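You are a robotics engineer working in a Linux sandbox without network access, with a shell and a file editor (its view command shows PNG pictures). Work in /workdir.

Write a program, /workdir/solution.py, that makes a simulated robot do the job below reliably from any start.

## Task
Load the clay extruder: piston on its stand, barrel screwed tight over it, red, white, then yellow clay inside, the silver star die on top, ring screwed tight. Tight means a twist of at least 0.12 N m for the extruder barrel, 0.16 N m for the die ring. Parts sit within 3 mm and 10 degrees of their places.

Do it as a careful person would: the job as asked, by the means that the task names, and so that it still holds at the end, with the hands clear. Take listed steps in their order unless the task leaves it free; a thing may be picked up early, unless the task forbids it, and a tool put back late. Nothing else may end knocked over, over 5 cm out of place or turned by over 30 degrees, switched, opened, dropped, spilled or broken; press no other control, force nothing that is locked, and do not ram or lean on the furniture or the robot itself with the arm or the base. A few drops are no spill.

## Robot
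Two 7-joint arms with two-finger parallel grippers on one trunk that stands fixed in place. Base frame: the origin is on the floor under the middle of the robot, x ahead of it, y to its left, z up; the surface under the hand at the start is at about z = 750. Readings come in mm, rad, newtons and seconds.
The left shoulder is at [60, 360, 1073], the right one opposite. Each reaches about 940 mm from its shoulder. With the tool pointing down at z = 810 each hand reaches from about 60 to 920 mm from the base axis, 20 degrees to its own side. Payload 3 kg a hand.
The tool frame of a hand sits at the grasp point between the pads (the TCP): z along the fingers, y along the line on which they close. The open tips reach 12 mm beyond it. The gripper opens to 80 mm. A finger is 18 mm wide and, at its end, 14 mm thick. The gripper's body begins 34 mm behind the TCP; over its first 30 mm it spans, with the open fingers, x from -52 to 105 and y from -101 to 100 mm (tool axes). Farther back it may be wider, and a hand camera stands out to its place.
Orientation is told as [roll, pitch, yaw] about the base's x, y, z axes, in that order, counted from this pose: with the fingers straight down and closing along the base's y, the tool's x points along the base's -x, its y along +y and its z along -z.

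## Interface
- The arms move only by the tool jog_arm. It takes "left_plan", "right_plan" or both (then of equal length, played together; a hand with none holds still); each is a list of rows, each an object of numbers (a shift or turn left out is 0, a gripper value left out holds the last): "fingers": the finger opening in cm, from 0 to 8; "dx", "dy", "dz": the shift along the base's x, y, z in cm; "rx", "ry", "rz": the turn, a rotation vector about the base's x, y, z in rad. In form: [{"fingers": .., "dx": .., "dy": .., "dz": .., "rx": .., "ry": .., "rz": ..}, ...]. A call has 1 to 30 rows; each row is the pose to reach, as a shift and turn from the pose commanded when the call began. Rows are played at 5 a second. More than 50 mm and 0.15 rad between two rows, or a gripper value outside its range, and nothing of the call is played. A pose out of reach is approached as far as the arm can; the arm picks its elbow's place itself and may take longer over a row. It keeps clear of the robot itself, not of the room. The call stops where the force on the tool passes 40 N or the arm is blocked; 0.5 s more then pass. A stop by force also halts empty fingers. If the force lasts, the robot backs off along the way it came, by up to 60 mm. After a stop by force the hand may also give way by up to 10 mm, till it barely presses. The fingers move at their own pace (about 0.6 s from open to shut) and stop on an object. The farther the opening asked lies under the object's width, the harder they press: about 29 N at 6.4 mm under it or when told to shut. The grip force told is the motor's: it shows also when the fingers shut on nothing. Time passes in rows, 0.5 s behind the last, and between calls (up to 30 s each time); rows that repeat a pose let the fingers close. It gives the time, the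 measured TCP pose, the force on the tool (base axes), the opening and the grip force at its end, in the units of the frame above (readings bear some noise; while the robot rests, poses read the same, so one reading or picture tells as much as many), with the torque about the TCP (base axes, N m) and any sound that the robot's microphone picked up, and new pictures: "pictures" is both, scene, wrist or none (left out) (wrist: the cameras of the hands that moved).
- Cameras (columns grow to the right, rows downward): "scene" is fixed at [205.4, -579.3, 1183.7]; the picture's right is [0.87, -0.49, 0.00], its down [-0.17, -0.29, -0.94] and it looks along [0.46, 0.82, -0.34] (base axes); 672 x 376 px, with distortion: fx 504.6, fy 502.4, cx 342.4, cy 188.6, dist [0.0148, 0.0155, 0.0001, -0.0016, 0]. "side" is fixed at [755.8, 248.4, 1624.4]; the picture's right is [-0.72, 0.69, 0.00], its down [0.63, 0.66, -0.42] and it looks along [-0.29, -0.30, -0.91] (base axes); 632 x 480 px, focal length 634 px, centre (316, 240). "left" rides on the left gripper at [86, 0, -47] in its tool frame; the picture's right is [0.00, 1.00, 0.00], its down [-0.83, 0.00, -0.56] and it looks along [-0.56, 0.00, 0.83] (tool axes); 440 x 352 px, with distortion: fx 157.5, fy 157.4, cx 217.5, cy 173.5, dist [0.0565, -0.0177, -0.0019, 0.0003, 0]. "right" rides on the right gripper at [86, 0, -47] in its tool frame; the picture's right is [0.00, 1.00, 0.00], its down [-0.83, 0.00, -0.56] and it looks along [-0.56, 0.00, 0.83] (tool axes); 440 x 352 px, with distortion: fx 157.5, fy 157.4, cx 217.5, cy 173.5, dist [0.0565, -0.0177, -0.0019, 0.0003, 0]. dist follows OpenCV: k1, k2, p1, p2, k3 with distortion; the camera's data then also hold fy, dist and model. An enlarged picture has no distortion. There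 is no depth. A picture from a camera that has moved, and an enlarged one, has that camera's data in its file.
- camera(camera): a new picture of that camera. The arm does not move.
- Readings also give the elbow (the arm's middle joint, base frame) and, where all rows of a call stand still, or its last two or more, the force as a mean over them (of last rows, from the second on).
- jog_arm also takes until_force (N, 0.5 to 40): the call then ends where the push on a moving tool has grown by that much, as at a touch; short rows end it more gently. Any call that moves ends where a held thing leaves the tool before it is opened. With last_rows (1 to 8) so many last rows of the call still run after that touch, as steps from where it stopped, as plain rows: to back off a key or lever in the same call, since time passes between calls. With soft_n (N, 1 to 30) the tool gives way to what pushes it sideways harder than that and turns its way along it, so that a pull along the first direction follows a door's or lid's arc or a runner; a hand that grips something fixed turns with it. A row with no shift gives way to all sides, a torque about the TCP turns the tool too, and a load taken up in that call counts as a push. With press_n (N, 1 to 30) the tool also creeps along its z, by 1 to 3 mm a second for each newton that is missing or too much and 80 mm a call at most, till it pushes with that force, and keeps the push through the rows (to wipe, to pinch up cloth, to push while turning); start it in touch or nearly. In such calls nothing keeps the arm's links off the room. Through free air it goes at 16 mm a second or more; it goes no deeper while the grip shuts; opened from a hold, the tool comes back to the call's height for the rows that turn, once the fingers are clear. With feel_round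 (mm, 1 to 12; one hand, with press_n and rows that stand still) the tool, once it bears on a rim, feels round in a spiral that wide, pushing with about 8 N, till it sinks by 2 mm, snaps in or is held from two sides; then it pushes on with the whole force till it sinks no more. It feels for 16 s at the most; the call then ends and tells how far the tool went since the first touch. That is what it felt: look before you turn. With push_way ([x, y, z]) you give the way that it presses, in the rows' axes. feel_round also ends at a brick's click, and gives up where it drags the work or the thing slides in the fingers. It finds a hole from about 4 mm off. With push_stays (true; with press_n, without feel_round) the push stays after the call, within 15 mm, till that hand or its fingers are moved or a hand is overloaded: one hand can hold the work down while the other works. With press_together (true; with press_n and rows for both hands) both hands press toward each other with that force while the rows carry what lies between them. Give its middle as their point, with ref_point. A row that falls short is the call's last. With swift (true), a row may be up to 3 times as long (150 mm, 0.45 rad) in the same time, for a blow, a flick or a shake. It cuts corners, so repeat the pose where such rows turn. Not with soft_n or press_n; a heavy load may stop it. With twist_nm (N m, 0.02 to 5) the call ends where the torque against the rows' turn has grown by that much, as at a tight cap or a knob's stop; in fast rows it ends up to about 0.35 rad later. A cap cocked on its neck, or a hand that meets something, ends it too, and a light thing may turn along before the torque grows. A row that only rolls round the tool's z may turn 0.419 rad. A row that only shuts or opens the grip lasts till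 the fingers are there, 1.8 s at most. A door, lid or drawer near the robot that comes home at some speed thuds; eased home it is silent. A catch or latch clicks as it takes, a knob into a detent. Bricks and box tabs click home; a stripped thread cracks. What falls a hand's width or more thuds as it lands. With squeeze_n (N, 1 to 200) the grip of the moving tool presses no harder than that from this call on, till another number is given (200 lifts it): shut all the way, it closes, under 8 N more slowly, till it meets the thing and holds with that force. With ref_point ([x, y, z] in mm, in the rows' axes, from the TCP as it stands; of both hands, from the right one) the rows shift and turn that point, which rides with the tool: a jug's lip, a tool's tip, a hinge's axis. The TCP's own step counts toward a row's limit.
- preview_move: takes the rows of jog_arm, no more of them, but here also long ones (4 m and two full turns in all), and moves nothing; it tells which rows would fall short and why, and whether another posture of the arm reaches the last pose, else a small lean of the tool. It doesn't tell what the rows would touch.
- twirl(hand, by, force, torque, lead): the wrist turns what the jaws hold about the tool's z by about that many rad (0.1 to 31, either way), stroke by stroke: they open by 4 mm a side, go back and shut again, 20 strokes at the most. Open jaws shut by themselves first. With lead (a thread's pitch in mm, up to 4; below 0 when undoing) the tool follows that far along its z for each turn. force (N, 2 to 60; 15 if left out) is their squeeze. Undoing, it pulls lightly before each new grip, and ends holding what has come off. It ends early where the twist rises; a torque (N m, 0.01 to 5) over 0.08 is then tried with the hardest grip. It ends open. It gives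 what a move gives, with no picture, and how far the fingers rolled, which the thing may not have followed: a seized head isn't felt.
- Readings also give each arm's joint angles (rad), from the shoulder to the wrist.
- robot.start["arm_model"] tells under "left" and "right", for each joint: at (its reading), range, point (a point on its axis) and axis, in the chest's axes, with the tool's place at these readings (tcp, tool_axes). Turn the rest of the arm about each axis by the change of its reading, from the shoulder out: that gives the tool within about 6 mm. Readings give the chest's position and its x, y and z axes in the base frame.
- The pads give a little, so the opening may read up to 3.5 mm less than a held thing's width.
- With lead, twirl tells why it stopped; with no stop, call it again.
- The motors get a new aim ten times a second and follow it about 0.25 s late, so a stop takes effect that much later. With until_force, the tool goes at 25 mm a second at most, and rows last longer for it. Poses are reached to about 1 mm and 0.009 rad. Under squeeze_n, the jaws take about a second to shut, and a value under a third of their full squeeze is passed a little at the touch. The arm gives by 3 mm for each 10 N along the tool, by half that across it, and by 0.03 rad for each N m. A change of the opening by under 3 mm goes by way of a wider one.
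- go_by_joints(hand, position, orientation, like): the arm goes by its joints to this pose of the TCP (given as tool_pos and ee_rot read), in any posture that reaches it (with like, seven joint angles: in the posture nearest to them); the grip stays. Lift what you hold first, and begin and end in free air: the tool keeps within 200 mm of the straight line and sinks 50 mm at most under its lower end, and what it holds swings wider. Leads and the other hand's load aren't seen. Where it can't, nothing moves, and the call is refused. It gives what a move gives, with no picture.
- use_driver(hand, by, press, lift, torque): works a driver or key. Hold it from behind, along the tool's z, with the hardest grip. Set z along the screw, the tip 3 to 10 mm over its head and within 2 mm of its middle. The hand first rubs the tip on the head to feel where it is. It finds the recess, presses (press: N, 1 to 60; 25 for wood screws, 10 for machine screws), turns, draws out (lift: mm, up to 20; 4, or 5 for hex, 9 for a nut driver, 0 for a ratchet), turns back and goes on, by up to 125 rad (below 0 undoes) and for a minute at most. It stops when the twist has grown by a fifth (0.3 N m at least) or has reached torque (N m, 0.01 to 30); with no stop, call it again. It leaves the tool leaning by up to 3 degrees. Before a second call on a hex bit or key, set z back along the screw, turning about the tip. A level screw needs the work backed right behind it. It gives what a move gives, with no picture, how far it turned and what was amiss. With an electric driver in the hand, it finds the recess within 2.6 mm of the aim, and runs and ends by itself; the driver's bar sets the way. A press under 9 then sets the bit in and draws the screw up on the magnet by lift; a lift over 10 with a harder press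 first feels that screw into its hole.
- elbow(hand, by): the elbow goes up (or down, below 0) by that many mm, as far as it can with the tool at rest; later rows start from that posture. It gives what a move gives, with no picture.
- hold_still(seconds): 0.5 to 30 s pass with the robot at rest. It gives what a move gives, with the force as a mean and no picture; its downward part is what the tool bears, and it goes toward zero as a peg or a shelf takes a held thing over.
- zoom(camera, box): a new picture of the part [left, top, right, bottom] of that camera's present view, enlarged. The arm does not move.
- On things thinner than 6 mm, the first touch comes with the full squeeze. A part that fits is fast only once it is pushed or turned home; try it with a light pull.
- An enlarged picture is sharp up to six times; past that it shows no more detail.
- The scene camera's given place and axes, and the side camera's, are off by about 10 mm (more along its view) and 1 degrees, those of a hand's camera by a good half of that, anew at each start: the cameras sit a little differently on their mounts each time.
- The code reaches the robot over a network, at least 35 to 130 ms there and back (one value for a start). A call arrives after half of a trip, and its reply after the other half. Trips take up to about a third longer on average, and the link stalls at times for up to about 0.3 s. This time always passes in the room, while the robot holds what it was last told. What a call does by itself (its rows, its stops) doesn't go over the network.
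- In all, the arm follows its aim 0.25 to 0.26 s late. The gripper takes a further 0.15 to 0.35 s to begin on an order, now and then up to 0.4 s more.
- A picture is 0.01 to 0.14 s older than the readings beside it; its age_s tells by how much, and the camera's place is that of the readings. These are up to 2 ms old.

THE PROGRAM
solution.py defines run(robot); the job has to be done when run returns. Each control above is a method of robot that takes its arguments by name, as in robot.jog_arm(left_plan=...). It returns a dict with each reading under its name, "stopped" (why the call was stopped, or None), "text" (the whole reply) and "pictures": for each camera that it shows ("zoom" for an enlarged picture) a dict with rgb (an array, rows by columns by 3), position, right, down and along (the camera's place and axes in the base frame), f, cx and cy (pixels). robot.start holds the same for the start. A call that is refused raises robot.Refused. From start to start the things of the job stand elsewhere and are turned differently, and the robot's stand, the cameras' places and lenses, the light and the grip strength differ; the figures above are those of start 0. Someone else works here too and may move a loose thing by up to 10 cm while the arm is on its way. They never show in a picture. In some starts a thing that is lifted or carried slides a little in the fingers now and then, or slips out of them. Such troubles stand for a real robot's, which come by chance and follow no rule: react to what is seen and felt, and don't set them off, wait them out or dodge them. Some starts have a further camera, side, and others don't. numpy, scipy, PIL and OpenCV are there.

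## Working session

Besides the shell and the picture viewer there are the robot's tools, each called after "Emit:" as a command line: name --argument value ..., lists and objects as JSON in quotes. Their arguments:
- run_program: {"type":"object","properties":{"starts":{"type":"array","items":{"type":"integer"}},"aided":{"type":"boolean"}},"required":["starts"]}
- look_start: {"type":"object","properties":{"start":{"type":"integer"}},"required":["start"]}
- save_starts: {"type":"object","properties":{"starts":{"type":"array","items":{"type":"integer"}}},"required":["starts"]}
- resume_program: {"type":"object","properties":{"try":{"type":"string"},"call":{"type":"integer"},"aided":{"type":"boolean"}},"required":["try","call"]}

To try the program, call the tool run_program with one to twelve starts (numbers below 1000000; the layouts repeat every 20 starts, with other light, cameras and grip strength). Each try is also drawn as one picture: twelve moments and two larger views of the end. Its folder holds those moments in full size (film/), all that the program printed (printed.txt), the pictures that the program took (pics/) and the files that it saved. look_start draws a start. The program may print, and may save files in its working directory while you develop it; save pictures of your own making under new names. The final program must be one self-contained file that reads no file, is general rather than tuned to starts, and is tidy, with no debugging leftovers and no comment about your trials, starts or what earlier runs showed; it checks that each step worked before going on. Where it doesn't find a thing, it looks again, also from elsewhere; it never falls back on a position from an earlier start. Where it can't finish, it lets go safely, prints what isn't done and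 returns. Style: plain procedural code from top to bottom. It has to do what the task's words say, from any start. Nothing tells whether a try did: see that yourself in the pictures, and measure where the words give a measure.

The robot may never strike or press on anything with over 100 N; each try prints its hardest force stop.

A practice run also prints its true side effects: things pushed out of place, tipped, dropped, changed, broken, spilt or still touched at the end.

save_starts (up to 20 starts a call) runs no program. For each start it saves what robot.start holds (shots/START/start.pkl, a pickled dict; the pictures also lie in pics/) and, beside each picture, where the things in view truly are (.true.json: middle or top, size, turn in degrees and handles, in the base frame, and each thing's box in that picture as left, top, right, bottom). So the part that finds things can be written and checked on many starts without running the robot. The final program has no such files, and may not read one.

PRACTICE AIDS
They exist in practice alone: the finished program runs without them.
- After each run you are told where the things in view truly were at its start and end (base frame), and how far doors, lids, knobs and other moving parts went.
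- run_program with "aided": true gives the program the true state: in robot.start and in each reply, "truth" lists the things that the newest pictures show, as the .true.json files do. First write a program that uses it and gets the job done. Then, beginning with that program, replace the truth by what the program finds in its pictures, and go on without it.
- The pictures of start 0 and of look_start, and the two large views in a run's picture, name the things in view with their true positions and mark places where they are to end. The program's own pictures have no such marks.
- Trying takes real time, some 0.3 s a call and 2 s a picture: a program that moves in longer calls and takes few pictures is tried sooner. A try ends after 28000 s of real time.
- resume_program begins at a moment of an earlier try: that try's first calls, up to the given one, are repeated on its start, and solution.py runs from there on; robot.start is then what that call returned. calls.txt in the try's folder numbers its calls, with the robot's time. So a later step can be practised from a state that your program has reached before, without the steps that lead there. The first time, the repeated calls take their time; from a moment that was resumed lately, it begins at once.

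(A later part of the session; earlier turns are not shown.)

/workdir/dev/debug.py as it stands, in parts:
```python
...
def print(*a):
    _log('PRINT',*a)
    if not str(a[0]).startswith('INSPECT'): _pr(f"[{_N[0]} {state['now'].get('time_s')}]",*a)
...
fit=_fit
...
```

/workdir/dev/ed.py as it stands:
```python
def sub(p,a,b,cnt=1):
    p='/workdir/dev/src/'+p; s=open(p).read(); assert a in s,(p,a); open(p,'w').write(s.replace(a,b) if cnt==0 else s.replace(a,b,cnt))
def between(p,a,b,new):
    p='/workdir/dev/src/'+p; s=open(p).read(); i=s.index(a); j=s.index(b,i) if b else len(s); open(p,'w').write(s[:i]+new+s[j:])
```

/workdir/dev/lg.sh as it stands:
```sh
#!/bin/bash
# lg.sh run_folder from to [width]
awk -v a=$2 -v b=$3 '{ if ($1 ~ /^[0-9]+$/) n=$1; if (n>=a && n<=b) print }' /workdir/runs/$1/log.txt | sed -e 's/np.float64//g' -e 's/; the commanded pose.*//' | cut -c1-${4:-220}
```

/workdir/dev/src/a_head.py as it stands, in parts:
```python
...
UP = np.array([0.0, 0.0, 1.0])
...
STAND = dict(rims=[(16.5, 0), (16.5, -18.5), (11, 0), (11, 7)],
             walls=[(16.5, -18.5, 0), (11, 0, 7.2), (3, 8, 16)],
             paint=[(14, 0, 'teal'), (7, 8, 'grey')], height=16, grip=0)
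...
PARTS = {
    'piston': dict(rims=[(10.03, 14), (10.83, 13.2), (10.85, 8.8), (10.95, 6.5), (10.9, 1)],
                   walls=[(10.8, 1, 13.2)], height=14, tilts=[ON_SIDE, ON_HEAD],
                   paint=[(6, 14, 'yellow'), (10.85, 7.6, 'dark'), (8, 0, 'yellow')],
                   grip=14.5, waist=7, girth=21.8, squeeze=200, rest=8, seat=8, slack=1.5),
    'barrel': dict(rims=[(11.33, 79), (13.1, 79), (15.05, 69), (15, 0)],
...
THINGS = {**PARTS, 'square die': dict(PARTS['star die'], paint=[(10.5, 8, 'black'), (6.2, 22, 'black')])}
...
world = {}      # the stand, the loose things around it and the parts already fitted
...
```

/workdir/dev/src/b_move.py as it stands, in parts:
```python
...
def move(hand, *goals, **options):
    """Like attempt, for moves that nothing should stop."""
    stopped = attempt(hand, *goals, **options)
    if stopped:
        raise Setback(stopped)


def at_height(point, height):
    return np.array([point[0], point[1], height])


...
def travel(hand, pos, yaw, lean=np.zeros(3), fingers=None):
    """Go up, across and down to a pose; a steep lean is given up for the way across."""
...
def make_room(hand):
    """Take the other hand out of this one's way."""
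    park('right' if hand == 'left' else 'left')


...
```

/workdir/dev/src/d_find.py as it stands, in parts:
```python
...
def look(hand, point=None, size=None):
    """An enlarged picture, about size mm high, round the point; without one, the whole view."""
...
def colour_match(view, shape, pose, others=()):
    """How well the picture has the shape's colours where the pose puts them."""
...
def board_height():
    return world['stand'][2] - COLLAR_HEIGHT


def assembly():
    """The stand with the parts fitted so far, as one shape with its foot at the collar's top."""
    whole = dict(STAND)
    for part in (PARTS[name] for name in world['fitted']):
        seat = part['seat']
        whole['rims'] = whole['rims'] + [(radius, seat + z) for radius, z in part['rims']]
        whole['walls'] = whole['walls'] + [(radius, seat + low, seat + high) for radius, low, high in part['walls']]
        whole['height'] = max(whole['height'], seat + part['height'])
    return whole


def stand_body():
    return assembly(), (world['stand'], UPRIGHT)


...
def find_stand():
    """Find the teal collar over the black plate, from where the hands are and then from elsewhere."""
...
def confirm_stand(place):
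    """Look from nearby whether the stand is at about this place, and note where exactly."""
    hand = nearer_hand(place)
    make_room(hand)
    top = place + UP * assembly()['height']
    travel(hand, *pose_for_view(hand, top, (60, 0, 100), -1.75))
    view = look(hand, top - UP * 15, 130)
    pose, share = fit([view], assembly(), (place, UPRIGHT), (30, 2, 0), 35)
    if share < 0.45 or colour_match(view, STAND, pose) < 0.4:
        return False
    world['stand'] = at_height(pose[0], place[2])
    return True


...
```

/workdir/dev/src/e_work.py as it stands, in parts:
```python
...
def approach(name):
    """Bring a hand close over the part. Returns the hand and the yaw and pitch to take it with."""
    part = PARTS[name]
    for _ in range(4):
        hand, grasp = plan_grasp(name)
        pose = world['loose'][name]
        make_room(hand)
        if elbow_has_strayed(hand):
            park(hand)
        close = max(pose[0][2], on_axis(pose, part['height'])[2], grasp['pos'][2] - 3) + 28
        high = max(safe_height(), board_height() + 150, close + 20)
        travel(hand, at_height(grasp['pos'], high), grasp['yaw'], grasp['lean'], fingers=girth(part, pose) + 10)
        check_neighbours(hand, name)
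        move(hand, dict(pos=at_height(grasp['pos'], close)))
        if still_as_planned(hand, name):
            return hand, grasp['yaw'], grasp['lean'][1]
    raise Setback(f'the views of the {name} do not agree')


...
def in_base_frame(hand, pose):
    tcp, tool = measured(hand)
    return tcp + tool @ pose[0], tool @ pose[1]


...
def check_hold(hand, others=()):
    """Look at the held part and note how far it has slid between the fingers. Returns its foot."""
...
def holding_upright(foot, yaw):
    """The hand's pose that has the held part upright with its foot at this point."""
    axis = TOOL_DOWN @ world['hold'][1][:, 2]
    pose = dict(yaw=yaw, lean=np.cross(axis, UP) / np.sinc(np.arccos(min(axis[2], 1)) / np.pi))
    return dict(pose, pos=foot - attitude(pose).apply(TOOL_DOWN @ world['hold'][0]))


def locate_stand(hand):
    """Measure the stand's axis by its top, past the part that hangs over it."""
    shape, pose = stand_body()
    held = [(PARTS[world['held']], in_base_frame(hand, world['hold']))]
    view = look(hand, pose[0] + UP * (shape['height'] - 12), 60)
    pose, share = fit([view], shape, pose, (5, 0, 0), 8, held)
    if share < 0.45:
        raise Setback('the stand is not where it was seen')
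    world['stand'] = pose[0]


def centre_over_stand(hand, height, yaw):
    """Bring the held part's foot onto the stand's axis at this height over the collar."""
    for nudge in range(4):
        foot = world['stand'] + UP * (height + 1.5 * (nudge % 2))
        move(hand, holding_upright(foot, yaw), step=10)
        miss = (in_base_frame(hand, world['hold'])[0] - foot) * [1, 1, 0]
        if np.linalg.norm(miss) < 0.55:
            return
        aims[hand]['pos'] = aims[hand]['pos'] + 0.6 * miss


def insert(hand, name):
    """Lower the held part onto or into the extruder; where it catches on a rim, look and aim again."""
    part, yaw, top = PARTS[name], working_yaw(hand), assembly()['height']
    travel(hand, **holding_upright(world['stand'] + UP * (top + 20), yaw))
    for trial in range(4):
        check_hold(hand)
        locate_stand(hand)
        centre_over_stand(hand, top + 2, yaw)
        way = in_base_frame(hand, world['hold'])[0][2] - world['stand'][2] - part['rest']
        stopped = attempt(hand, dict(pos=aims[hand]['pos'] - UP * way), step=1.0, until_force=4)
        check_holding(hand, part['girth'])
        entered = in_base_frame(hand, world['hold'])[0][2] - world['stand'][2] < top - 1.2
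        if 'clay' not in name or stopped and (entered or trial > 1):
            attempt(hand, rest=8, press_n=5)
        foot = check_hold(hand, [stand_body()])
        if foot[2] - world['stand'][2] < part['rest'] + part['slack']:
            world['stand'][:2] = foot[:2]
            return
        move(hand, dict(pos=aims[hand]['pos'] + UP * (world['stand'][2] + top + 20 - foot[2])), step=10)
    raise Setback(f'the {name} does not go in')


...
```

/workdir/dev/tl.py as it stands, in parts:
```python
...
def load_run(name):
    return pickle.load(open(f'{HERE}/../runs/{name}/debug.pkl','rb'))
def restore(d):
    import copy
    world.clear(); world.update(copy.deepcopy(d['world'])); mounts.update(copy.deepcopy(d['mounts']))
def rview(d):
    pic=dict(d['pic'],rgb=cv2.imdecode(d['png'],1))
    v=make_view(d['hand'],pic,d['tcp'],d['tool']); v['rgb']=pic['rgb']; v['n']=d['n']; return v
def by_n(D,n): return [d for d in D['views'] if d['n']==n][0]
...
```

```bash
cd /workdir; dev/lg.sh 021_start8 150 180 200; echo; dev/lg.sh 021_start12 128 150 200
```

```text
151 239.5 travel<approach<pick R 8 2.5  pos [743.0, -187.9, 958.6] rot [0.005, 0.002, 2.215] F [0.26, -0.42, 0.16] M [0.01, 0.01, 0.03] w 24.7 0.1 j [0.4, 0.6, -0.2, 1.5, 0.2, 1.1, -2.1] 
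     fit [152] recognise<check_neighbours<approach at [ 636.06 -199.07  758.91] d [ 0.82 -1.27 -0.  ] tilt [ 0. -0.] q 0.83
153 241.6 approach<pick R 7   pos [742.3, -188.6, 808.7] rot [0.0, 0.0, 2.215] F [0.7, 0.7, -0.5] M [0.01, 0.01, -0.01] w 24.7 0.1 j [0.4, 0.8, -0.2, 1.5, 0.2, 0.8, -2.1] 
     examine [154] at [ 741.93 -189.33  759.01] axis [-0.  0.  1.] q 0.8
155 245.2 pick R 7  {'until_force': 6} pos [741.5, -189.9, 781.7] rot [0.0, 0.0, 2.215] F [0.4, 0.4, -0.2] M [-0.01, 0.02, -0.02] w 24.7 0.0 j [0.4, 0.9, -0.2, 1.5, 0.2, 0.8, -2.1] 
156 246.5 pick R 2 0.0 {'squeeze_n': 200} pos [742.1, -189.4, 781.6] rot [0.0, 0.0, 2.215] F [-0.1, -0.08, 0.18] M [0.0, -0.01, -0.01] w 13.4 32.1 j [0.4, 0.9, -0.2, 1.5, 0.2, 0.8, -2.1] 
     fit [157] pick at [ 741.91 -189.25  758.91] d [-0.03  0.09  0.  ] tilt [-0.  0.] q 0.56
158 248.5 travel<insert R 11   pos [740.1, -175.4, 974.1] rot [-0.005, -0.003, 2.215] F [0.3, 2.2, -0.2] M [-0.16, -0.05, 0.01] w 0.1 24.4 j [0.4, 0.6, -0.2, 1.5, 0.2, 1.1, -2.0] stopped in row 7 (rig
PRINT Setback with the star die: stopped in row 7 (right hand): the held thing left the tool
159 249.9 let_go<empty_hands<take_stock R 2 1.1099999999999999  pos [740.8, -177.0, 974.6] rot [-0.004, 0.0, 2.21] F [-0.07, -0.14, 0.06] M [0.0, -0.01, -0.02] w 11.0 0.1 j [0.4, 0.6, -0.2, 1.5, 0.2, 
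160 251.7 travel<look_at_top<take_stock R 6 6.0  pos [699.7, -31.4, 983.2] rot [-0.002, 0.007, 2.224] F [-0.18, 0.57, 0.14] M [0.02, 0.01, -0.01] w 59.1 0.1 j [0.6, 0.6, -0.2, 1.4, 0.1, 1.1, -1.8] 
162 253.1 travel<look_at_top<take_stock R 4 6.0  pos [649.3, 34.1, 980.8] rot [-0.002, 0.007, 2.224] F [-0.5, 0.25, 0.07] M [-0.03, 0.05, 0.0] w 59.1 0.0 j [0.7, 0.6, -0.2, 1.5, 0.1, 1.1, -1.7] 
     fit [161, 163] height_over_seat<height_over_seat<take_stock at [701.89 -31.3  909.35] d [ 1.78 -0.7  -7.56] tilt [0.69 1.62] q 0.4
     SEAT star die None
     examine [161, 163] at [707.03 -41.43 933.56] axis [-0.52  0.78  0.34] q 0.04
164 257.8 travel<confirm_stand<take_stock R 4   pos [663.5, 16.6, 1024.0] rot [0.003, -0.004, 2.222] F [-0.08, -0.06, 0.31] M [0.0, -0.03, 0.01] w 59.1 0.2 j [0.7, 0.6, -0.2, 1.4, 0.1, 1.2, -1.7] 
     fit [165] confirm_stand<take_stock at [699.64 -30.57 843.8 ] d [-0.47  0.03 -0.11] tilt [-0. -0.] q 0.84
167 259.4 travel<confirm_stand<find_stand R 3   pos [661.2, 22.0, 1022.9] rot [0.003, -0.003, 2.231] F [-0.1, 0.27, -0.25] M [0.02, 0.0, 0.03] w 59.1 0.0 j [0.7, 0.6, -0.2, 1.4, 0.1, 1.2, -1.7] 
     fit [168] confirm_stand<find_stand<take_stock at [699.87 -30.7  843.8 ] d [ 1.87 -4.7  -0.11] tilt [-0.  0.] q 0.85
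170 261.1 travel<confirm_stand<find_stand R 3   pos [669.4, 12.8, 1022.1] rot [0.002, -0.002, 2.213] F [0.02, 0.44, -0.45] M [0.01, 0.0, -0.04] w 59.1 0.1 j [0.7, 0.6, -0.2, 1.4, 0.1, 1.2, -1.7] 
     fit [171] confirm_stand<find_stand<take_stock at [699.72 -30.87 843.34] d [-6.28  5.13 -0.57] tilt [-0.  0.] q 0.83
172 265.5 travel<park<make_room R 18   pos [529.0, -388.6, 1047.5] rot [0.005, -0.002, -0.003] F [-0.19, -0.58, -0.2] M [0.02, 0.01, -0.03] w 59.1 0.1 j [0.5, -0.2, -0.5, 2.4, -0.1, 1.0, 0.1] 
173 267.7 travel<find_stand<take_stock L 8   pos [599.0, 149.0, 1051.9] rot [-0.002, 0.003, 0.004] F [0.53, -0.58, 0.06] M [0.04, 0.01, -0.03] w 60.3 0.0 j [0.3, 0.1, 0.1, 2.0, -0.0, 1.1, 0.4] 
175 270.0 travel<park<make_room L 8   pos [530.9, 390.8, 1050.2] rot [-0.004, 0.003, 0.004] F [-0.26, 0.38, -0.1] M [0.02, -0.01, -0.02] w 60.3 0.0 j [0.0, -0.2, -0.1, 2.4, -0.0, 1.0, -0.0] 
176 274.2 travel<confirm_stand<find_stand R 18   pos [661.5, 21.2, 1024.4] rot [0.0, 0.0, 2.23] F [0.12, 0.42, -0.17] M [0.01, 0.03, 0.02] w 59.1 0.0 j [0.7, 0.6, -0.2, 1.4, 0.1, 1.2, -1.7] 
     fit [177] confirm_stand<find_stand<take_stock at [699.69 -30.76 843.6 ] d [ 1.69 -2.76 -0.31] tilt [-0.  0.] q 0.84
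178 278.6 travel<find_stand<take_stock R 18   pos [600.0, -150.8, 1051.4] rot [0.0, -0.002, 0.005] F [0.13, -0.07, -0.1] M [-0.02, 0.0, 0.06] w 59.1 0.1 j [0.9, 0.1, -0.5, 2.0, 0.1, 1.0, 0.3] 
180 282.9 travel<confirm_stand<find_stand R 18   pos [663.5, 15.2, 1023.5] rot [0.0, -0.002, 2.224] F [-0.23, 0.14, 0.0] M [-0.03, 0.03, -0.04] w 59.1 0.0 j [0.7, 0.6, -0.2, 1.4, 0.1, 1.2, -1.7] 
     fit [181] confirm_stand<find_stand<take_stock at [699.79 -30.55 843.71] d [-0.21  1.45 -0.2 ] tilt [-0.  0.] q 0.83

129 208.0 travel<look_at_top<confirm_seated R 4 6.0  pos [647.8, 37.3, 965.1] rot [-0.004, 0.003, 2.224] F [-0.15, 0.48, 0.22] M [0.0, 0.04, 0.01] w 60.0 0.1 j [0.6, 0.6, -0.1, 1.5, 0.0, 1.1, -1.6] 
     fit [130] height_over_seat<height_over_seat<confirm_seated at [699.62 -30.18 880.95] d [-0.68  0.44 -0.59] tilt [-0.  0.] q 0.95
     SEAT white clay 0.0
     fit [128, 130] confirm_seated at [699.97 -30.39 843.53] d [-0.33  0.24  0.  ] tilt [0. 0.] q 0.81
====== yellow clay call 130 wall 298
131 212.9 travel<park<make_room R 18   pos [531.4, -388.5, 1049.8] rot [0.004, -0.002, 0.002] F [-0.05, -0.33, 0.38] M [0.04, -0.03, 0.0] w 60.0 0.1 j [0.4, -0.2, -0.5, 2.4, -0.1, 1.0, 0.0] 
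132 217.0 travel<approach<pick L 15 3.1  pos [622.2, 51.5, 960.6] rot [0.004, -0.003, -1.798] F [0.01, -0.37, -0.07] M [-0.01, 0.02, 0.01] w 32.7 0.1 j [0.3, 0.4, 0.2, 1.8, -0.1, 0.9, -1.2] 
134 219.5 approach<pick L 7   pos [623.2, 50.9, 802.4] rot [0.004, 0.004, -1.796] F [-0.5, -0.1, 0.8] M [0.04, -0.01, 0.04] w 35.5 0.1 j [0.4, 0.7, 0.1, 1.8, -0.1, 0.6, -1.2] 
     examine [135] at [621.88  46.66 762.59] axis [ 0. -0.  1.] q 0.0
PRINT Setback with the yellow clay: the yellow clay is not where it was seen
136 225.1 travel<park<make_room L 19   pos [527.8, 389.8, 1051.3] rot [-0.002, -0.004, -0.002] F [0.05, 0.24, -0.11] M [0.0, -0.01, 0.03] w 31.5 0.0 j [0.0, -0.2, -0.1, 2.4, -0.0, 1.0, -0.0] 
137 229.2 travel<look_at_top<take_stock R 18 6.0  pos [698.0, -31.6, 965.1] rot [-0.002, 0.003, 2.223] F [0.32, 0.56, -0.19] M [-0.03, 0.02, 0.03] w 60.0 0.1 j [0.5, 0.6, -0.1, 1.4, 0.1, 1.1, -1.8] 
139 230.6 travel<look_at_top<take_stock R 4 6.0  pos [647.0, 35.5, 964.0] rot [-0.002, 0.003, 2.223] F [-0.35, 0.53, -0.19] M [-0.05, 0.0, -0.03] w 60.0 0.1 j [0.6, 0.6, -0.1, 1.5, 0.0, 1.1, -1.6] 
     fit [140] height_over_seat<height_over_seat<take_stock at [700.19 -32.23 893.22] d [ 0.22 -1.85 -4.31] tilt [0. 0.] q 0.72
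     SEAT yellow clay None
     examine [138, 140] at [700.29 -31.66 909.47] axis [-0.  0.  1.] q 0.0
141 232.9 travel<confirm_stand<take_stock R 4   pos [664.2, 16.1, 1022.1] rot [-0.002, 0.003, 2.223] F [-0.03, -0.25, 0.42] M [0.05, -0.04, -0.03] w 60.0 0.2 j [0.6, 0.6, -0.1, 1.4, 0.0, 1.2, -1.7] 
     fit [142] confirm_stand<take_stock at [700.32 -30.34 843.7 ] d [0.35 0.05 0.16] tilt [-0. -0.] q 0.82
144 234.5 travel<confirm_stand<find_stand R 3   pos [660.9, 21.0, 1022.7] rot [-0.001, 0.004, 2.233] F [0.23, -0.17, 0.04] M [-0.03, 0.0, 0.0] w 60.0 0.0 j [0.6, 0.6, -0.1, 1.4, 0.0, 1.2, -1.7] 
     fit [145] confirm_stand<find_stand<take_stock at [699.99 -30.29 844.06] d [ 1.99 -4.29  0.53] tilt [-0. -0.] q 0.85
147 236.1 travel<confirm_stand<find_stand R 3   pos [667.3, 13.5, 1023.0] rot [-0.002, 0.004, 2.218] F [0.28, 0.1, 0.24] M [0.01, 0.03, 0.0] w 60.0 0.0 j [0.6, 0.6, -0.1, 1.4, 0.0, 1.2, -1.7] 
     fit [148] confirm_stand<find_stand<take_stock at [700.1  -30.45 843.98] d [-3.9   3.55  0.44] tilt [-0. -0.] q 0.82
149 240.5 travel<park<make_room R 18   pos [529.6, -389.4, 1048.6] rot [-0.003, 0.0, 0.002] F [0.03, -0.26, -0.08] M [0.02, -0.01, 0.0] w 60.0 0.1 j [0.4, -0.2, -0.4, 2.4, -0.1, 1.0, 0.0] 
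150 242.7 travel<find_stand<take_stock L 8   pos [603.0, 150.0, 1049.7] rot [-0.002, -0.004, -0.002] F [0.05, -0.69, 0.5] M [-0.02, -0.02, 0.01] w 31.5 0.0 j [0.2, 0.1, 0.1, 2.0, -0.0, 1.0, 0.4] 
```

```bash
cd /workdir/dev && python3 - <<'E'
from ed import *
sub('d_find.py','''        whole['height'] = max(''','''        whole['paint'] = whole['paint'] + [(radius, seat + z, colour) for radius, z, colour in part['paint']]
        whole['height'] = max(''')
sub('d_find.py',"colour_match(view, STAND, pose) < 0.4","colour_match(view, assembly(), pose) < 0.4")
between('e_work.py','def locate_stand','def centre_over_stand','''def locate_stand(hand):
    """Measure the stand's axis by its top, past the part that hangs over it. Returns whether it is there."""
    shape, pose = stand_body()
    held = [(PARTS[world['held']], in_base_frame(hand, world['hold']))]
    view = look(hand, pose[0] + UP * (shape['height'] - 12), 60)
    pose, share = fit([view], shape, pose, (5, 0, 0), 8, held)
    if share > 0.45:
        world['stand'] = pose[0]
    return share > 0.45


''')
sub('e_work.py','''    travel(hand, **holding_upright(world['stand'] + UP * (top + 20), yaw))
    for trial in range(4):
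        check_hold(hand)
        locate_stand(hand)
''','''    for trial in range(4):
        make_room(hand)
        travel(hand, **holding_upright(world['stand'] + UP * (top + 20), yaw))
        check_hold(hand)
        if not locate_stand(hand):
            find_stand()
            continue
''')
sub('e_work.py','''        move(hand, dict(pos=at_height(grasp['pos'], close)))
''','''        tallest = board_height() + max(THINGS[other]['height'] for other in world['loose'])
        move(hand, dict(pos=at_height(grasp['pos'], max(close, tallest + 20))))
        if close < tallest + 20:
            move(hand, dict(pos=at_height(grasp['pos'], close)), step=5, until_force=6)
''')
E
./build.sh; cd ..; python3 - <<'E'
import sys; sys.path.insert(0,'dev')
from tl import *
for run,ns in (('021_start8',[165,168]),('021_start12',[142,145])):
    D=load_run(run)
    for n in ns:
        d=by_n(D,n); restore(d); v=rview(d); p=d['fits'][0][2]
        print(run,n,colour_match(v,assembly(),p), world['fitted'])
E
```

```text
1197 ../solution.py
021_start8 165 0.5285046696662903 ['piston', 'barrel', 'red clay', 'white clay', 'yellow clay']
021_start8 168 0.6278076767921448 ['piston', 'barrel', 'red clay', 'white clay', 'yellow clay']
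021_start12 142 0.540334165096283 ['piston', 'barrel', 'red clay', 'white clay']
021_start12 145 0.6448268294334412 ['piston', 'barrel', 'red clay', 'white clay']
```

Emit:
run_program --starts '[8,12,15,16,17,18,19,20]' --aided true

```text
start 8: the program ran to its end; ended at 387 s after 230 calls; force stops 0; side effects: none; picture: runs/022_start8/film.png
truly, at the start (base frame, mm): piston middle [593.0, 76.0, 766.0], turned -132.0 degrees; clay slug middle [725.0, -135.0, 767.0], turned -90.0 degrees; clay slug middle [624.0, -86.0, 767.0], turned 104.0 degrees; clay slug middle [595.0, -219.0, 767.0], turned -59.0 degrees; star die middle [742.0, -189.0, 770.0], turned 144.0 degrees; extruder barrel middle [729.0, 95.0, 798.0], turned -22.0 degrees; die ring middle [607.0, -19.0, 766.0], turned -155.0 degrees; square die middle [635.0, -198.0, 770.0], turned -90.0 degrees; notebook middle [615.0, 335.0, 756.0], turned 7.0 degrees; extruder stand middle [705.0, -30.0, 809.0], turned -90.0 degrees; clay work board middle [670.0, -30.0, 754.0], turned -90.0 degrees; microfibre cloth middle [865.0, 168.0, 761.0], its own corners [[789.0, 251.0, 753.0], [785.0, 241.0, 759.0], [773.0, 236.0, 762.0], [795.0, 252.0, 770.0]], 27% lying open
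truly, at the end (base frame, mm): piston middle [701.0, -30.0, 859.0], turned -127.0 degrees; clay slug middle [701.0, -31.0, 874.0], turned -85.0 degrees; clay slug middle [699.0, -31.0, 890.0], turned -146.0 degrees; clay slug middle [701.0, -31.0, 906.0], turned -93.0 degrees; star die middle [700.0, -30.0, 928.0], turned 143.0 degrees; extruder barrel middle [700.0, -31.0, 884.0], turned -25.0 degrees; die ring middle [700.0, -31.0, 922.0], turned 167.0 degrees; notebook middle [615.0, 335.0, 756.0], turned 7.0 degrees; square die middle [635.0, -198.0, 770.0], turned -90.0 degrees; scale power key middle [781.0, -374.0, 772.0], slid to -0.0 (shut 0.0, open 2.0); scale tare key middle [778.0, -468.0, 772.0], slid to -0.0 (shut 0.0, open 2.0); unbaked clay toadstool middle [850.0, 350.0, 782.0], turned -70.0 degrees; digital scale middle [848.0, -423.0, 762.0], turned -92.0 degrees; baking tile middle [850.0, 350.0, 753.0], turned -87.0 degrees
truly, parts that move: top pedestal drawer slides from 0 (shut) to 455 (open) mm: 0 at the start, 0 to 0 on the way, 0 at the end; scale power key slides from 0 (shut) to 2 (open) mm: -0 at the start, -0 to -0 on the way, -0 at the end; scale tare key slides from 0 (shut) to 2 (open) mm: -0 at the start, -0 to -0 on the way, -0 at the end
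[175 271.5] Setback with the ring: the ring is not where it was seen
[229 382.5] The extruder is loaded.

start 12: the program ran to its end; ended at 368 s after 216 calls; force stops 0; side effects: none; picture: runs/022_start12/film.png
truly, at the start (base frame, mm): piston middle [629.0, 89.0, 766.0], turned 6.0 degrees; clay slug middle [608.0, -34.0, 767.0], turned -65.0 degrees; clay slug middle [599.0, -103.0, 767.0], turned 167.0 degrees; clay slug middle [622.0, 53.0, 767.0], turned 175.0 degrees; star die middle [738.0, -150.0, 770.0], turned -70.0 degrees; extruder barrel middle [741.0, 83.0, 798.0], turned -170.0 degrees; die ring middle [658.0, -132.0, 766.0], turned 94.0 degrees; square die middle [635.0, -198.0, 770.0], turned -90.0 degrees; scale power key middle [781.0, -374.0, 772.0], slid to -0.0 (shut 0.0, open 2.0); extruder stand middle [705.0, -30.0, 809.0], turned -90.0 degrees; clay work board middle [670.0, -30.0, 754.0], turned -90.0 degrees; scale tare key middle [778.0, -468.0, 772.0], slid to -0.0 (shut 0.0, open 2.0); notebook middle [615.0, 335.0, 756.0], turned 7.0 degrees; digital scale middle [848.0, -423.0, 762.0], turned -92.0 degrees; microfibre cloth middle [865.0, 168.0, 761.0], its own corners [[789.0, 251.0, 753.0], [785.0, 241.0, 759.0], [773.0, 236.0, 762.0], [795.0, 252.0, 770.0]], 27% lying open
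truly, at the end (base frame, mm): piston middle [701.0, -30.0, 859.0], turned 8.0 degrees; clay slug middle [700.0, -29.0, 874.0], turned -157.0 degrees; clay slug middle [701.0, -29.0, 890.0], turned -168.0 degrees; clay slug middle [701.0, -29.0, 906.0], turned 147.0 degrees; star die middle [701.0, -29.0, 928.0], turned -72.0 degrees; extruder barrel middle [701.0, -30.0, 884.0], turned -170.0 degrees; die ring middle [701.0, -30.0, 922.0], turned 90.0 degrees; notebook middle [615.0, 335.0, 756.0], turned 7.0 degrees; square die middle [636.0, -198.0, 770.0], turned -90.0 degrees; scale power key middle [781.0, -374.0, 772.0], slid to -0.0 (shut 0.0, open 2.0); scale tare key middle [778.0, -468.0, 772.0], slid to -0.0 (shut 0.0, open 2.0); unbaked clay toadstool middle [850.0, 350.0, 782.0], turned -70.0 degrees; digital scale middle [848.0, -423.0, 762.0], turned -92.0 degrees; baking tile middle [850.0, 350.0, 753.0], turned -87.0 degrees
truly, parts that move: scale power key slides from 0 (shut) to 2 (open) mm: -0 at the start, -0 to -0 on the way, -0 at the end; scale tare key slides from 0 (shut) to 2 (open) mm: -0 at the start, -0 to -0 on the way, -0 at the end; top pedestal drawer slides from 0 (shut) to 455 (open) mm: 0 at the start, 0 to 0 on the way, 0 at the end
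[215 363.4] The extruder is loaded.

start 15: the program ran to its end; ended at 380 s after 220 calls; force stops 0; side effects: none; picture: runs/022_start15/film.png
truly, at the start (base frame, mm): piston middle [630.0, 52.0, 766.0], turned -103.0 degrees; clay slug middle [660.0, 171.0, 767.0], turned -8.0 degrees; clay slug middle [594.0, -12.0, 767.0], turned -28.0 degrees; clay slug middle [749.0, 108.0, 767.0], turned 94.0 degrees; star die middle [720.0, -130.0, 770.0], turned -161.0 degrees; extruder barrel middle [609.0, 155.0, 798.0], turned 122.0 degrees; die ring middle [726.0, 183.0, 766.0], turned 27.0 degrees; notebook middle [615.0, 385.0, 756.0], turned 7.0 degrees; square die middle [635.0, -148.0, 770.0], turned -90.0 degrees; scale power key middle [781.0, -324.0, 772.0], slid to -0.0 (shut 0.0, open 2.0); scale tare key middle [778.0, -418.0, 772.0], slid to -0.0 (shut 0.0, open 2.0); extruder stand middle [705.0, 20.0, 809.0], turned -90.0 degrees; digital scale middle [848.0, -373.0, 762.0], turned -92.0 degrees; clay work board middle [670.0, 20.0, 754.0], turned -90.0 degrees; unbaked clay toadstool middle [850.0, 400.0, 782.0], turned -70.0 degrees; microfibre cloth middle [865.0, 218.0, 761.0], its own corners [[789.0, 301.0, 753.0], [785.0, 291.0, 759.0], [773.0, 286.0, 762.0], [795.0, 302.0, 770.0]], 27% lying open
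truly, at the end (base frame, mm): piston middle [701.0, 19.0, 859.0], turned 152.0 degrees; clay slug middle [701.0, 19.0, 874.0], turned -11.0 degrees; clay slug middle [701.0, 19.0, 890.0], turned -59.0 degrees; clay slug middle [701.0, 19.0, 906.0], turned 93.0 degrees; star die middle [701.0, 19.0, 928.0], turned -161.0 degrees; extruder barrel middle [701.0, 19.0, 884.0], turned 124.0 degrees; die ring middle [701.0, 19.0, 922.0], turned 22.0 degrees; notebook middle [615.0, 385.0, 756.0], turned 7.0 degrees; scale tare key middle [778.0, -418.0, 772.0], slid to -0.0 (shut 0.0, open 2.0); scale power key middle [781.0, -324.0, 772.0], slid to -0.0 (shut 0.0, open 2.0); square die middle [636.0, -148.0, 770.0], turned -90.0 degrees; unbaked clay toadstool middle [850.0, 400.0, 782.0], turned -70.0 degrees; digital scale middle [848.0, -373.0, 762.0], turned -92.0 degrees; baking tile middle [850.0, 400.0, 753.0], turned -87.0 degrees
truly, parts that move: scale power key slides from 0 (shut) to 2 (open) mm: -0 at the start, -0 to -0 on the way, -0 at the end; scale tare key slides from 0 (shut) to 2 (open) mm: -0 at the start, -0 to -0 on the way, -0 at the end; top pedestal drawer slides from 0 (shut) to 455 (open) mm: 0 at the start, 0 to 0 on the way, 0 at the end
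[219 375.2] The extruder is loaded.

start 16: the program ran to its end; ended at 412 s after 234 calls; force stops 0; side effects: none; picture: runs/022_start16/film.png
truly, at the start (base frame, mm): piston middle [716.0, 109.0, 766.0], turned 155.0 degrees; clay slug middle [657.0, -108.0, 767.0], turned -166.0 degrees; clay slug middle [734.0, -82.0, 767.0], turned 145.0 degrees; clay slug middle [630.0, 77.0, 767.0], turned 77.0 degrees; star die middle [700.0, -148.0, 770.0], turned -90.0 degrees; extruder barrel middle [732.0, 168.0, 798.0], turned -31.0 degrees; die ring middle [612.0, 202.0, 766.0], turned -126.0 degrees; square die middle [635.0, -148.0, 770.0], turned -90.0 degrees; notebook middle [615.0, 385.0, 756.0], turned 7.0 degrees; extruder stand middle [705.0, 20.0, 809.0], turned -90.0 degrees; microfibre cloth middle [865.0, 218.0, 761.0], its own corners [[789.0, 301.0, 753.0], [785.0, 291.0, 759.0], [773.0, 286.0, 762.0], [795.0, 302.0, 770.0]], 27% lying open; clay work board middle [670.0, 20.0, 754.0], turned -90.0 degrees; unbaked clay toadstool middle [850.0, 400.0, 782.0], turned -70.0 degrees; baking tile middle [850.0, 400.0, 753.0], turned -87.0 degrees; scale power key middle [781.0, -324.0, 772.0], slid to -0.0 (shut 0.0, open 2.0)
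truly, at the end (base frame, mm): piston middle [701.0, 19.0, 859.0], turned 96.0 degrees; clay slug middle [700.0, 20.0, 874.0], turned -138.0 degrees; clay slug middle [701.0, 19.0, 890.0], turned 154.0 degrees; clay slug middle [701.0, 19.0, 906.0], turned -26.0 degrees; star die middle [701.0, 19.0, 928.0], turned -93.0 degrees; extruder barrel middle [701.0, 19.0, 884.0], turned -27.0 degrees; die ring middle [701.0, 19.0, 922.0], turned -123.0 degrees; notebook middle [615.0, 385.0, 756.0], turned 7.0 degrees; scale tare key middle [778.0, -418.0, 772.0], slid to -0.0 (shut 0.0, open 2.0); scale power key middle [781.0, -324.0, 772.0], slid to -0.0 (shut 0.0, open 2.0); square die middle [636.0, -148.0, 770.0], turned -90.0 degrees; unbaked clay toadstool middle [850.0, 400.0, 782.0], turned -70.0 degrees; digital scale middle [848.0, -373.0, 762.0], turned -92.0 degrees; baking tile middle [850.0, 400.0, 753.0], turned -87.0 degrees; catalyst bottle cap middle [900.0, -545.0, 854.0], turned -105.0 degrees
truly, parts that move: scale power key slides from 0 (shut) to 2 (open) mm: -0 at the start, -0 to -0 on the way, -0 at the end; top pedestal drawer slides from 0 (shut) to 455 (open) mm: 0 at the start, 0 to 0 on the way, 0 at the end; scale tare key slides from 0 (shut) to 2 (open) mm: -0 at the start, -0 to -0 on the way, -0 at the end
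[96 171.6] Setback with the red clay: the red clay is not where it was seen
[233 407.1] The extruder is loaded.

start 17: the program ran to its end; ended at 402 s after 224 calls; force stops 0; side effects: none; picture: runs/022_start17/film.png
truly, at the start (base frame, mm): piston middle [749.0, -154.0, 766.0], turned 164.0 degrees; clay slug middle [741.0, -71.0, 767.0], turned -166.0 degrees; clay slug middle [629.0, 141.0, 767.0], turned 61.0 degrees; clay slug middle [619.0, 26.0, 767.0], turned 157.0 degrees; star die middle [697.0, -168.0, 770.0], turned -96.0 degrees; extruder barrel middle [710.0, 125.0, 798.0], turned -90.0 degrees; die ring middle [670.0, 188.0, 766.0], turned -90.0 degrees; square die middle [635.0, -148.0, 770.0], turned -90.0 degrees; notebook middle [615.0, 385.0, 756.0], turned 7.0 degrees; scale power key middle [781.0, -324.0, 772.0], slid to -0.0 (shut 0.0, open 2.0); scale tare key middle [778.0, -418.0, 772.0], slid to -0.0 (shut 0.0, open 2.0); extruder stand middle [705.0, 20.0, 809.0], turned -90.0 degrees; digital scale middle [848.0, -373.0, 762.0], turned -92.0 degrees; clay work board middle [670.0, 20.0, 754.0], turned -90.0 degrees
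truly, at the end (base frame, mm): piston middle [701.0, 19.0, 859.0], turned 159.0 degrees; clay slug middle [701.0, 20.0, 874.0], turned -165.0 degrees; clay slug middle [701.0, 18.0, 890.0], turned 62.0 degrees; clay slug middle [701.0, 19.0, 906.0], turned 66.0 degrees; star die middle [700.0, 19.0, 928.0], turned -96.0 degrees; extruder barrel middle [701.0, 19.0, 884.0], turned -90.0 degrees; die ring middle [701.0, 19.0, 922.0], turned -103.0 degrees; notebook middle [615.0, 385.0, 756.0], turned 7.0 degrees; scale tare key middle [778.0, -418.0, 772.0], slid to -0.0 (shut 0.0, open 2.0); scale power key middle [781.0, -324.0, 772.0], slid to -0.0 (shut 0.0, open 2.0); square die middle [635.0, -148.0, 770.0], turned -90.0 degrees; unbaked clay toadstool middle [850.0, 400.0, 782.0], turned -70.0 degrees; digital scale middle [848.0, -373.0, 762.0], turned -92.0 degrees; baking tile middle [850.0, 400.0, 753.0], turned -87.0 degrees; catalyst bottle cap middle [900.0, -545.0, 854.0], turned -105.0 degrees
truly, parts that move: scale power key slides from 0 (shut) to 2 (open) mm: -0 at the start, -0 to -0 on the way, -0 at the end; scale tare key slides from 0 (shut) to 2 (open) mm: -0 at the start, -0 to -0 on the way, -0 at the end; top pedestal drawer slides from 0 (shut) to 455 (open) mm: 0 at the start, 0 to 0 on the way, 0 at the end
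[223 397.7] The extruder is loaded.

start 18: the program ran to its end; ended at 386 s after 215 calls; force stops 0; side effects: none; picture: runs/022_start18/film.png
truly, at the start (base frame, mm): piston middle [656.0, -74.0, 766.0], turned 42.0 degrees; clay slug middle [743.0, -119.0, 767.0], turned -166.0 degrees; clay slug middle [602.0, -59.0, 767.0], turned 144.0 degrees; clay slug middle [632.0, 62.0, 767.0], turned -161.0 degrees; star die middle [703.0, -161.0, 770.0], turned 14.0 degrees; extruder barrel middle [701.0, 116.0, 798.0], turned 73.0 degrees; die ring middle [667.0, 203.0, 766.0], turned 171.0 degrees; square die middle [635.0, -148.0, 770.0], turned -90.0 degrees; notebook middle [615.0, 385.0, 756.0], turned 7.0 degrees; scale power key middle [781.0, -324.0, 772.0], slid to -0.0 (shut 0.0, open 2.0); scale tare key middle [778.0, -417.0, 772.0], slid to -0.0 (shut 0.0, open 2.0); extruder stand middle [705.0, 20.0, 809.0], turned -90.0 degrees; clay work board middle [670.0, 20.0, 754.0], turned -90.0 degrees; digital scale middle [849.0, -373.0, 762.0], turned -92.0 degrees
truly, at the end (base frame, mm): piston middle [700.0, 20.0, 859.0], turned 62.0 degrees; clay slug middle [700.0, 20.0, 874.0], turned -168.0 degrees; clay slug middle [700.0, 20.0, 890.0], turned 178.0 degrees; clay slug middle [699.0, 20.0, 906.0], turned 95.0 degrees; star die middle [700.0, 20.0, 928.0], turned 15.0 degrees; extruder barrel middle [700.0, 20.0, 884.0], turned 68.0 degrees; die ring middle [700.0, 20.0, 922.0], turned 156.0 degrees; notebook middle [615.0, 385.0, 756.0], turned 7.0 degrees; scale tare key middle [778.0, -417.0, 772.0], slid to -0.0 (shut 0.0, open 2.0); scale power key middle [781.0, -324.0, 772.0], slid to -0.0 (shut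 0.0, open 2.0); square die middle [635.0, -148.0, 770.0], turned -90.0 degrees; unbaked clay toadstool middle [850.0, 400.0, 782.0], turned -70.0 degrees; digital scale middle [849.0, -373.0, 762.0], turned -92.0 degrees; baking tile middle [850.0, 400.0, 753.0], turned -87.0 degrees
truly, parts that move: scale power key slides from 0 (shut) to 2 (open) mm: -0 at the start, -0 to -0 on the way, -0 at the end; scale tare key slides from 0 (shut) to 2 (open) mm: -0 at the start, -0 to -0 on the way, -0 at the end; top pedestal drawer slides from 0 (shut) to 455 (open) mm: 0 at the start, 0 to 0 on the way, 0 at the end
[214 381.4] The extruder is loaded.

start 19: the program ran to its end; ended at 372 s after 214 calls; force stops 0; side effects: none; picture: runs/022_start19/film.png
truly, at the start (base frame, mm): piston middle [721.0, 249.0, 766.0], turned -121.0 degrees; clay slug middle [736.0, -114.0, 767.0], turned -25.0 degrees; clay slug middle [609.0, 1.0, 767.0], turned 21.0 degrees; clay slug middle [683.0, 157.0, 767.0], turned -67.0 degrees; star die middle [622.0, 103.0, 770.0], turned 170.0 degrees; extruder barrel middle [738.0, 178.0, 798.0], turned -113.0 degrees; die ring middle [618.0, 203.0, 766.0], turned -146.0 degrees; square die middle [635.0, -98.0, 770.0], turned -90.0 degrees; notebook middle [615.0, 435.0, 756.0], turned 7.0 degrees; extruder stand middle [705.0, 70.0, 809.0], turned -90.0 degrees; clay work board middle [670.0, 70.0, 754.0], turned -90.0 degrees
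truly, at the end (base frame, mm): piston middle [701.0, 69.0, 859.0], turned -127.0 degrees; clay slug middle [701.0, 69.0, 874.0], turned -24.0 degrees; clay slug middle [701.0, 69.0, 890.0], turned 8.0 degrees; clay slug middle [701.0, 69.0, 906.0], turned -84.0 degrees; star die middle [700.0, 69.0, 928.0], turned 103.0 degrees; extruder barrel middle [701.0, 69.0, 884.0], turned -114.0 degrees; die ring middle [701.0, 69.0, 922.0], turned -165.0 degrees; notebook middle [615.0, 435.0, 756.0], turned 7.0 degrees; scale tare key middle [778.0, -367.0, 772.0], slid to -0.0 (shut 0.0, open 2.0); scale power key middle [781.0, -274.0, 772.0], slid to -0.0 (shut 0.0, open 2.0); square die middle [635.0, -98.0, 770.0], turned -90.0 degrees; unbaked clay toadstool middle [850.0, 450.0, 782.0], turned -70.0 degrees; catalyst bottle cap middle [900.0, -495.0, 854.0], turned -105.0 degrees; digital scale middle [849.0, -323.0, 762.0], turned -92.0 degrees; baking tile middle [850.0, 450.0, 753.0], turned -87.0 degrees; silicone can cap middle [910.0, -586.0, 920.0], turned -82.0 degrees
truly, parts that move: scale tare key slides from 0 (shut) to 2 (open) mm: -0 at the start, -0 to -0 on the way, -0 at the end; scale power key slides from 0 (shut) to 2 (open) mm: -0 at the start, -0 to -0 on the way, -0 at the end; top pedestal drawer slides from 0 (shut) to 455 (open) mm: 0 at the start, 0 to 0 on the way, 0 at the end
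[213 367.3] The extruder is loaded.

start 20: the program ran to its end; ended at 411 s after 229 calls; force stops 0; side effects: none; picture: runs/022_start20/film.png
truly, at the start (base frame, mm): piston middle [739.0, 104.0, 766.0], turned 81.0 degrees; clay slug middle [601.0, 109.0, 767.0], turned -100.0 degrees; clay slug middle [594.0, -111.0, 767.0], turned -56.0 degrees; clay slug middle [664.0, 182.0, 767.0], turned -147.0 degrees; star die middle [698.0, -138.0, 770.0], turned -134.0 degrees; extruder barrel middle [597.0, 32.0, 798.0], turned -24.0 degrees; die ring middle [599.0, 188.0, 766.0], turned -43.0 degrees; notebook middle [615.0, 385.0, 756.0], turned 7.0 degrees; square die middle [635.0, -148.0, 770.0], turned -90.0 degrees; extruder stand middle [705.0, 20.0, 809.0], turned -90.0 degrees; scale power key middle [781.0, -324.0, 772.0], slid to -0.0 (shut 0.0, open 2.0); clay work board middle [670.0, 20.0, 754.0], turned -90.0 degrees; scale tare key middle [778.0, -418.0, 772.0], slid to -0.0 (shut 0.0, open 2.0); microfibre cloth middle [865.0, 218.0, 761.0], its own corners [[789.0, 301.0, 753.0], [785.0, 291.0, 759.0], [773.0, 286.0, 762.0], [795.0, 302.0, 770.0]], 27% lying open; unbaked clay toadstool middle [850.0, 400.0, 782.0], turned -70.0 degrees; digital scale middle [848.0, -373.0, 762.0], turned -92.0 degrees
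truly, at the end (base frame, mm): piston middle [700.0, 19.0, 859.0], turned 41.0 degrees; clay slug middle [700.0, 19.0, 874.0], turned -122.0 degrees; clay slug middle [700.0, 19.0, 890.0], turned -51.0 degrees; clay slug middle [700.0, 19.0, 906.0], turned -135.0 degrees; star die middle [700.0, 19.0, 928.0], turned -134.0 degrees; extruder barrel middle [700.0, 19.0, 884.0], turned -19.0 degrees; die ring middle [700.0, 19.0, 922.0], turned -59.0 degrees; notebook middle [615.0, 385.0, 756.0], turned 7.0 degrees; scale tare key middle [778.0, -418.0, 772.0], slid to -0.0 (shut 0.0, open 2.0); scale power key middle [781.0, -324.0, 772.0], slid to -0.0 (shut 0.0, open 2.0); square die middle [635.0, -149.0, 770.0], turned -90.0 degrees; unbaked clay toadstool middle [850.0, 400.0, 782.0], turned -70.0 degrees; digital scale middle [848.0, -373.0, 762.0], turned -92.0 degrees; baking tile middle [850.0, 400.0, 753.0], turned -87.0 degrees
truly, parts that move: scale power key slides from 0 (shut) to 2 (open) mm: -0 at the start, -0 to -0 on the way, -0 at the end; scale tare key slides from 0 (shut) to 2 (open) mm: -0 at the start, -0 to -0 on the way, -0 at the end; top pedestal drawer slides from 0 (shut) to 455 (open) mm: 0 at the start, 0 to 0 on the way, 0 at the end
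[96 169.8] Setback with the red clay: the red clay is not where it was seen
[228 406.2] The extruder is loaded.
```

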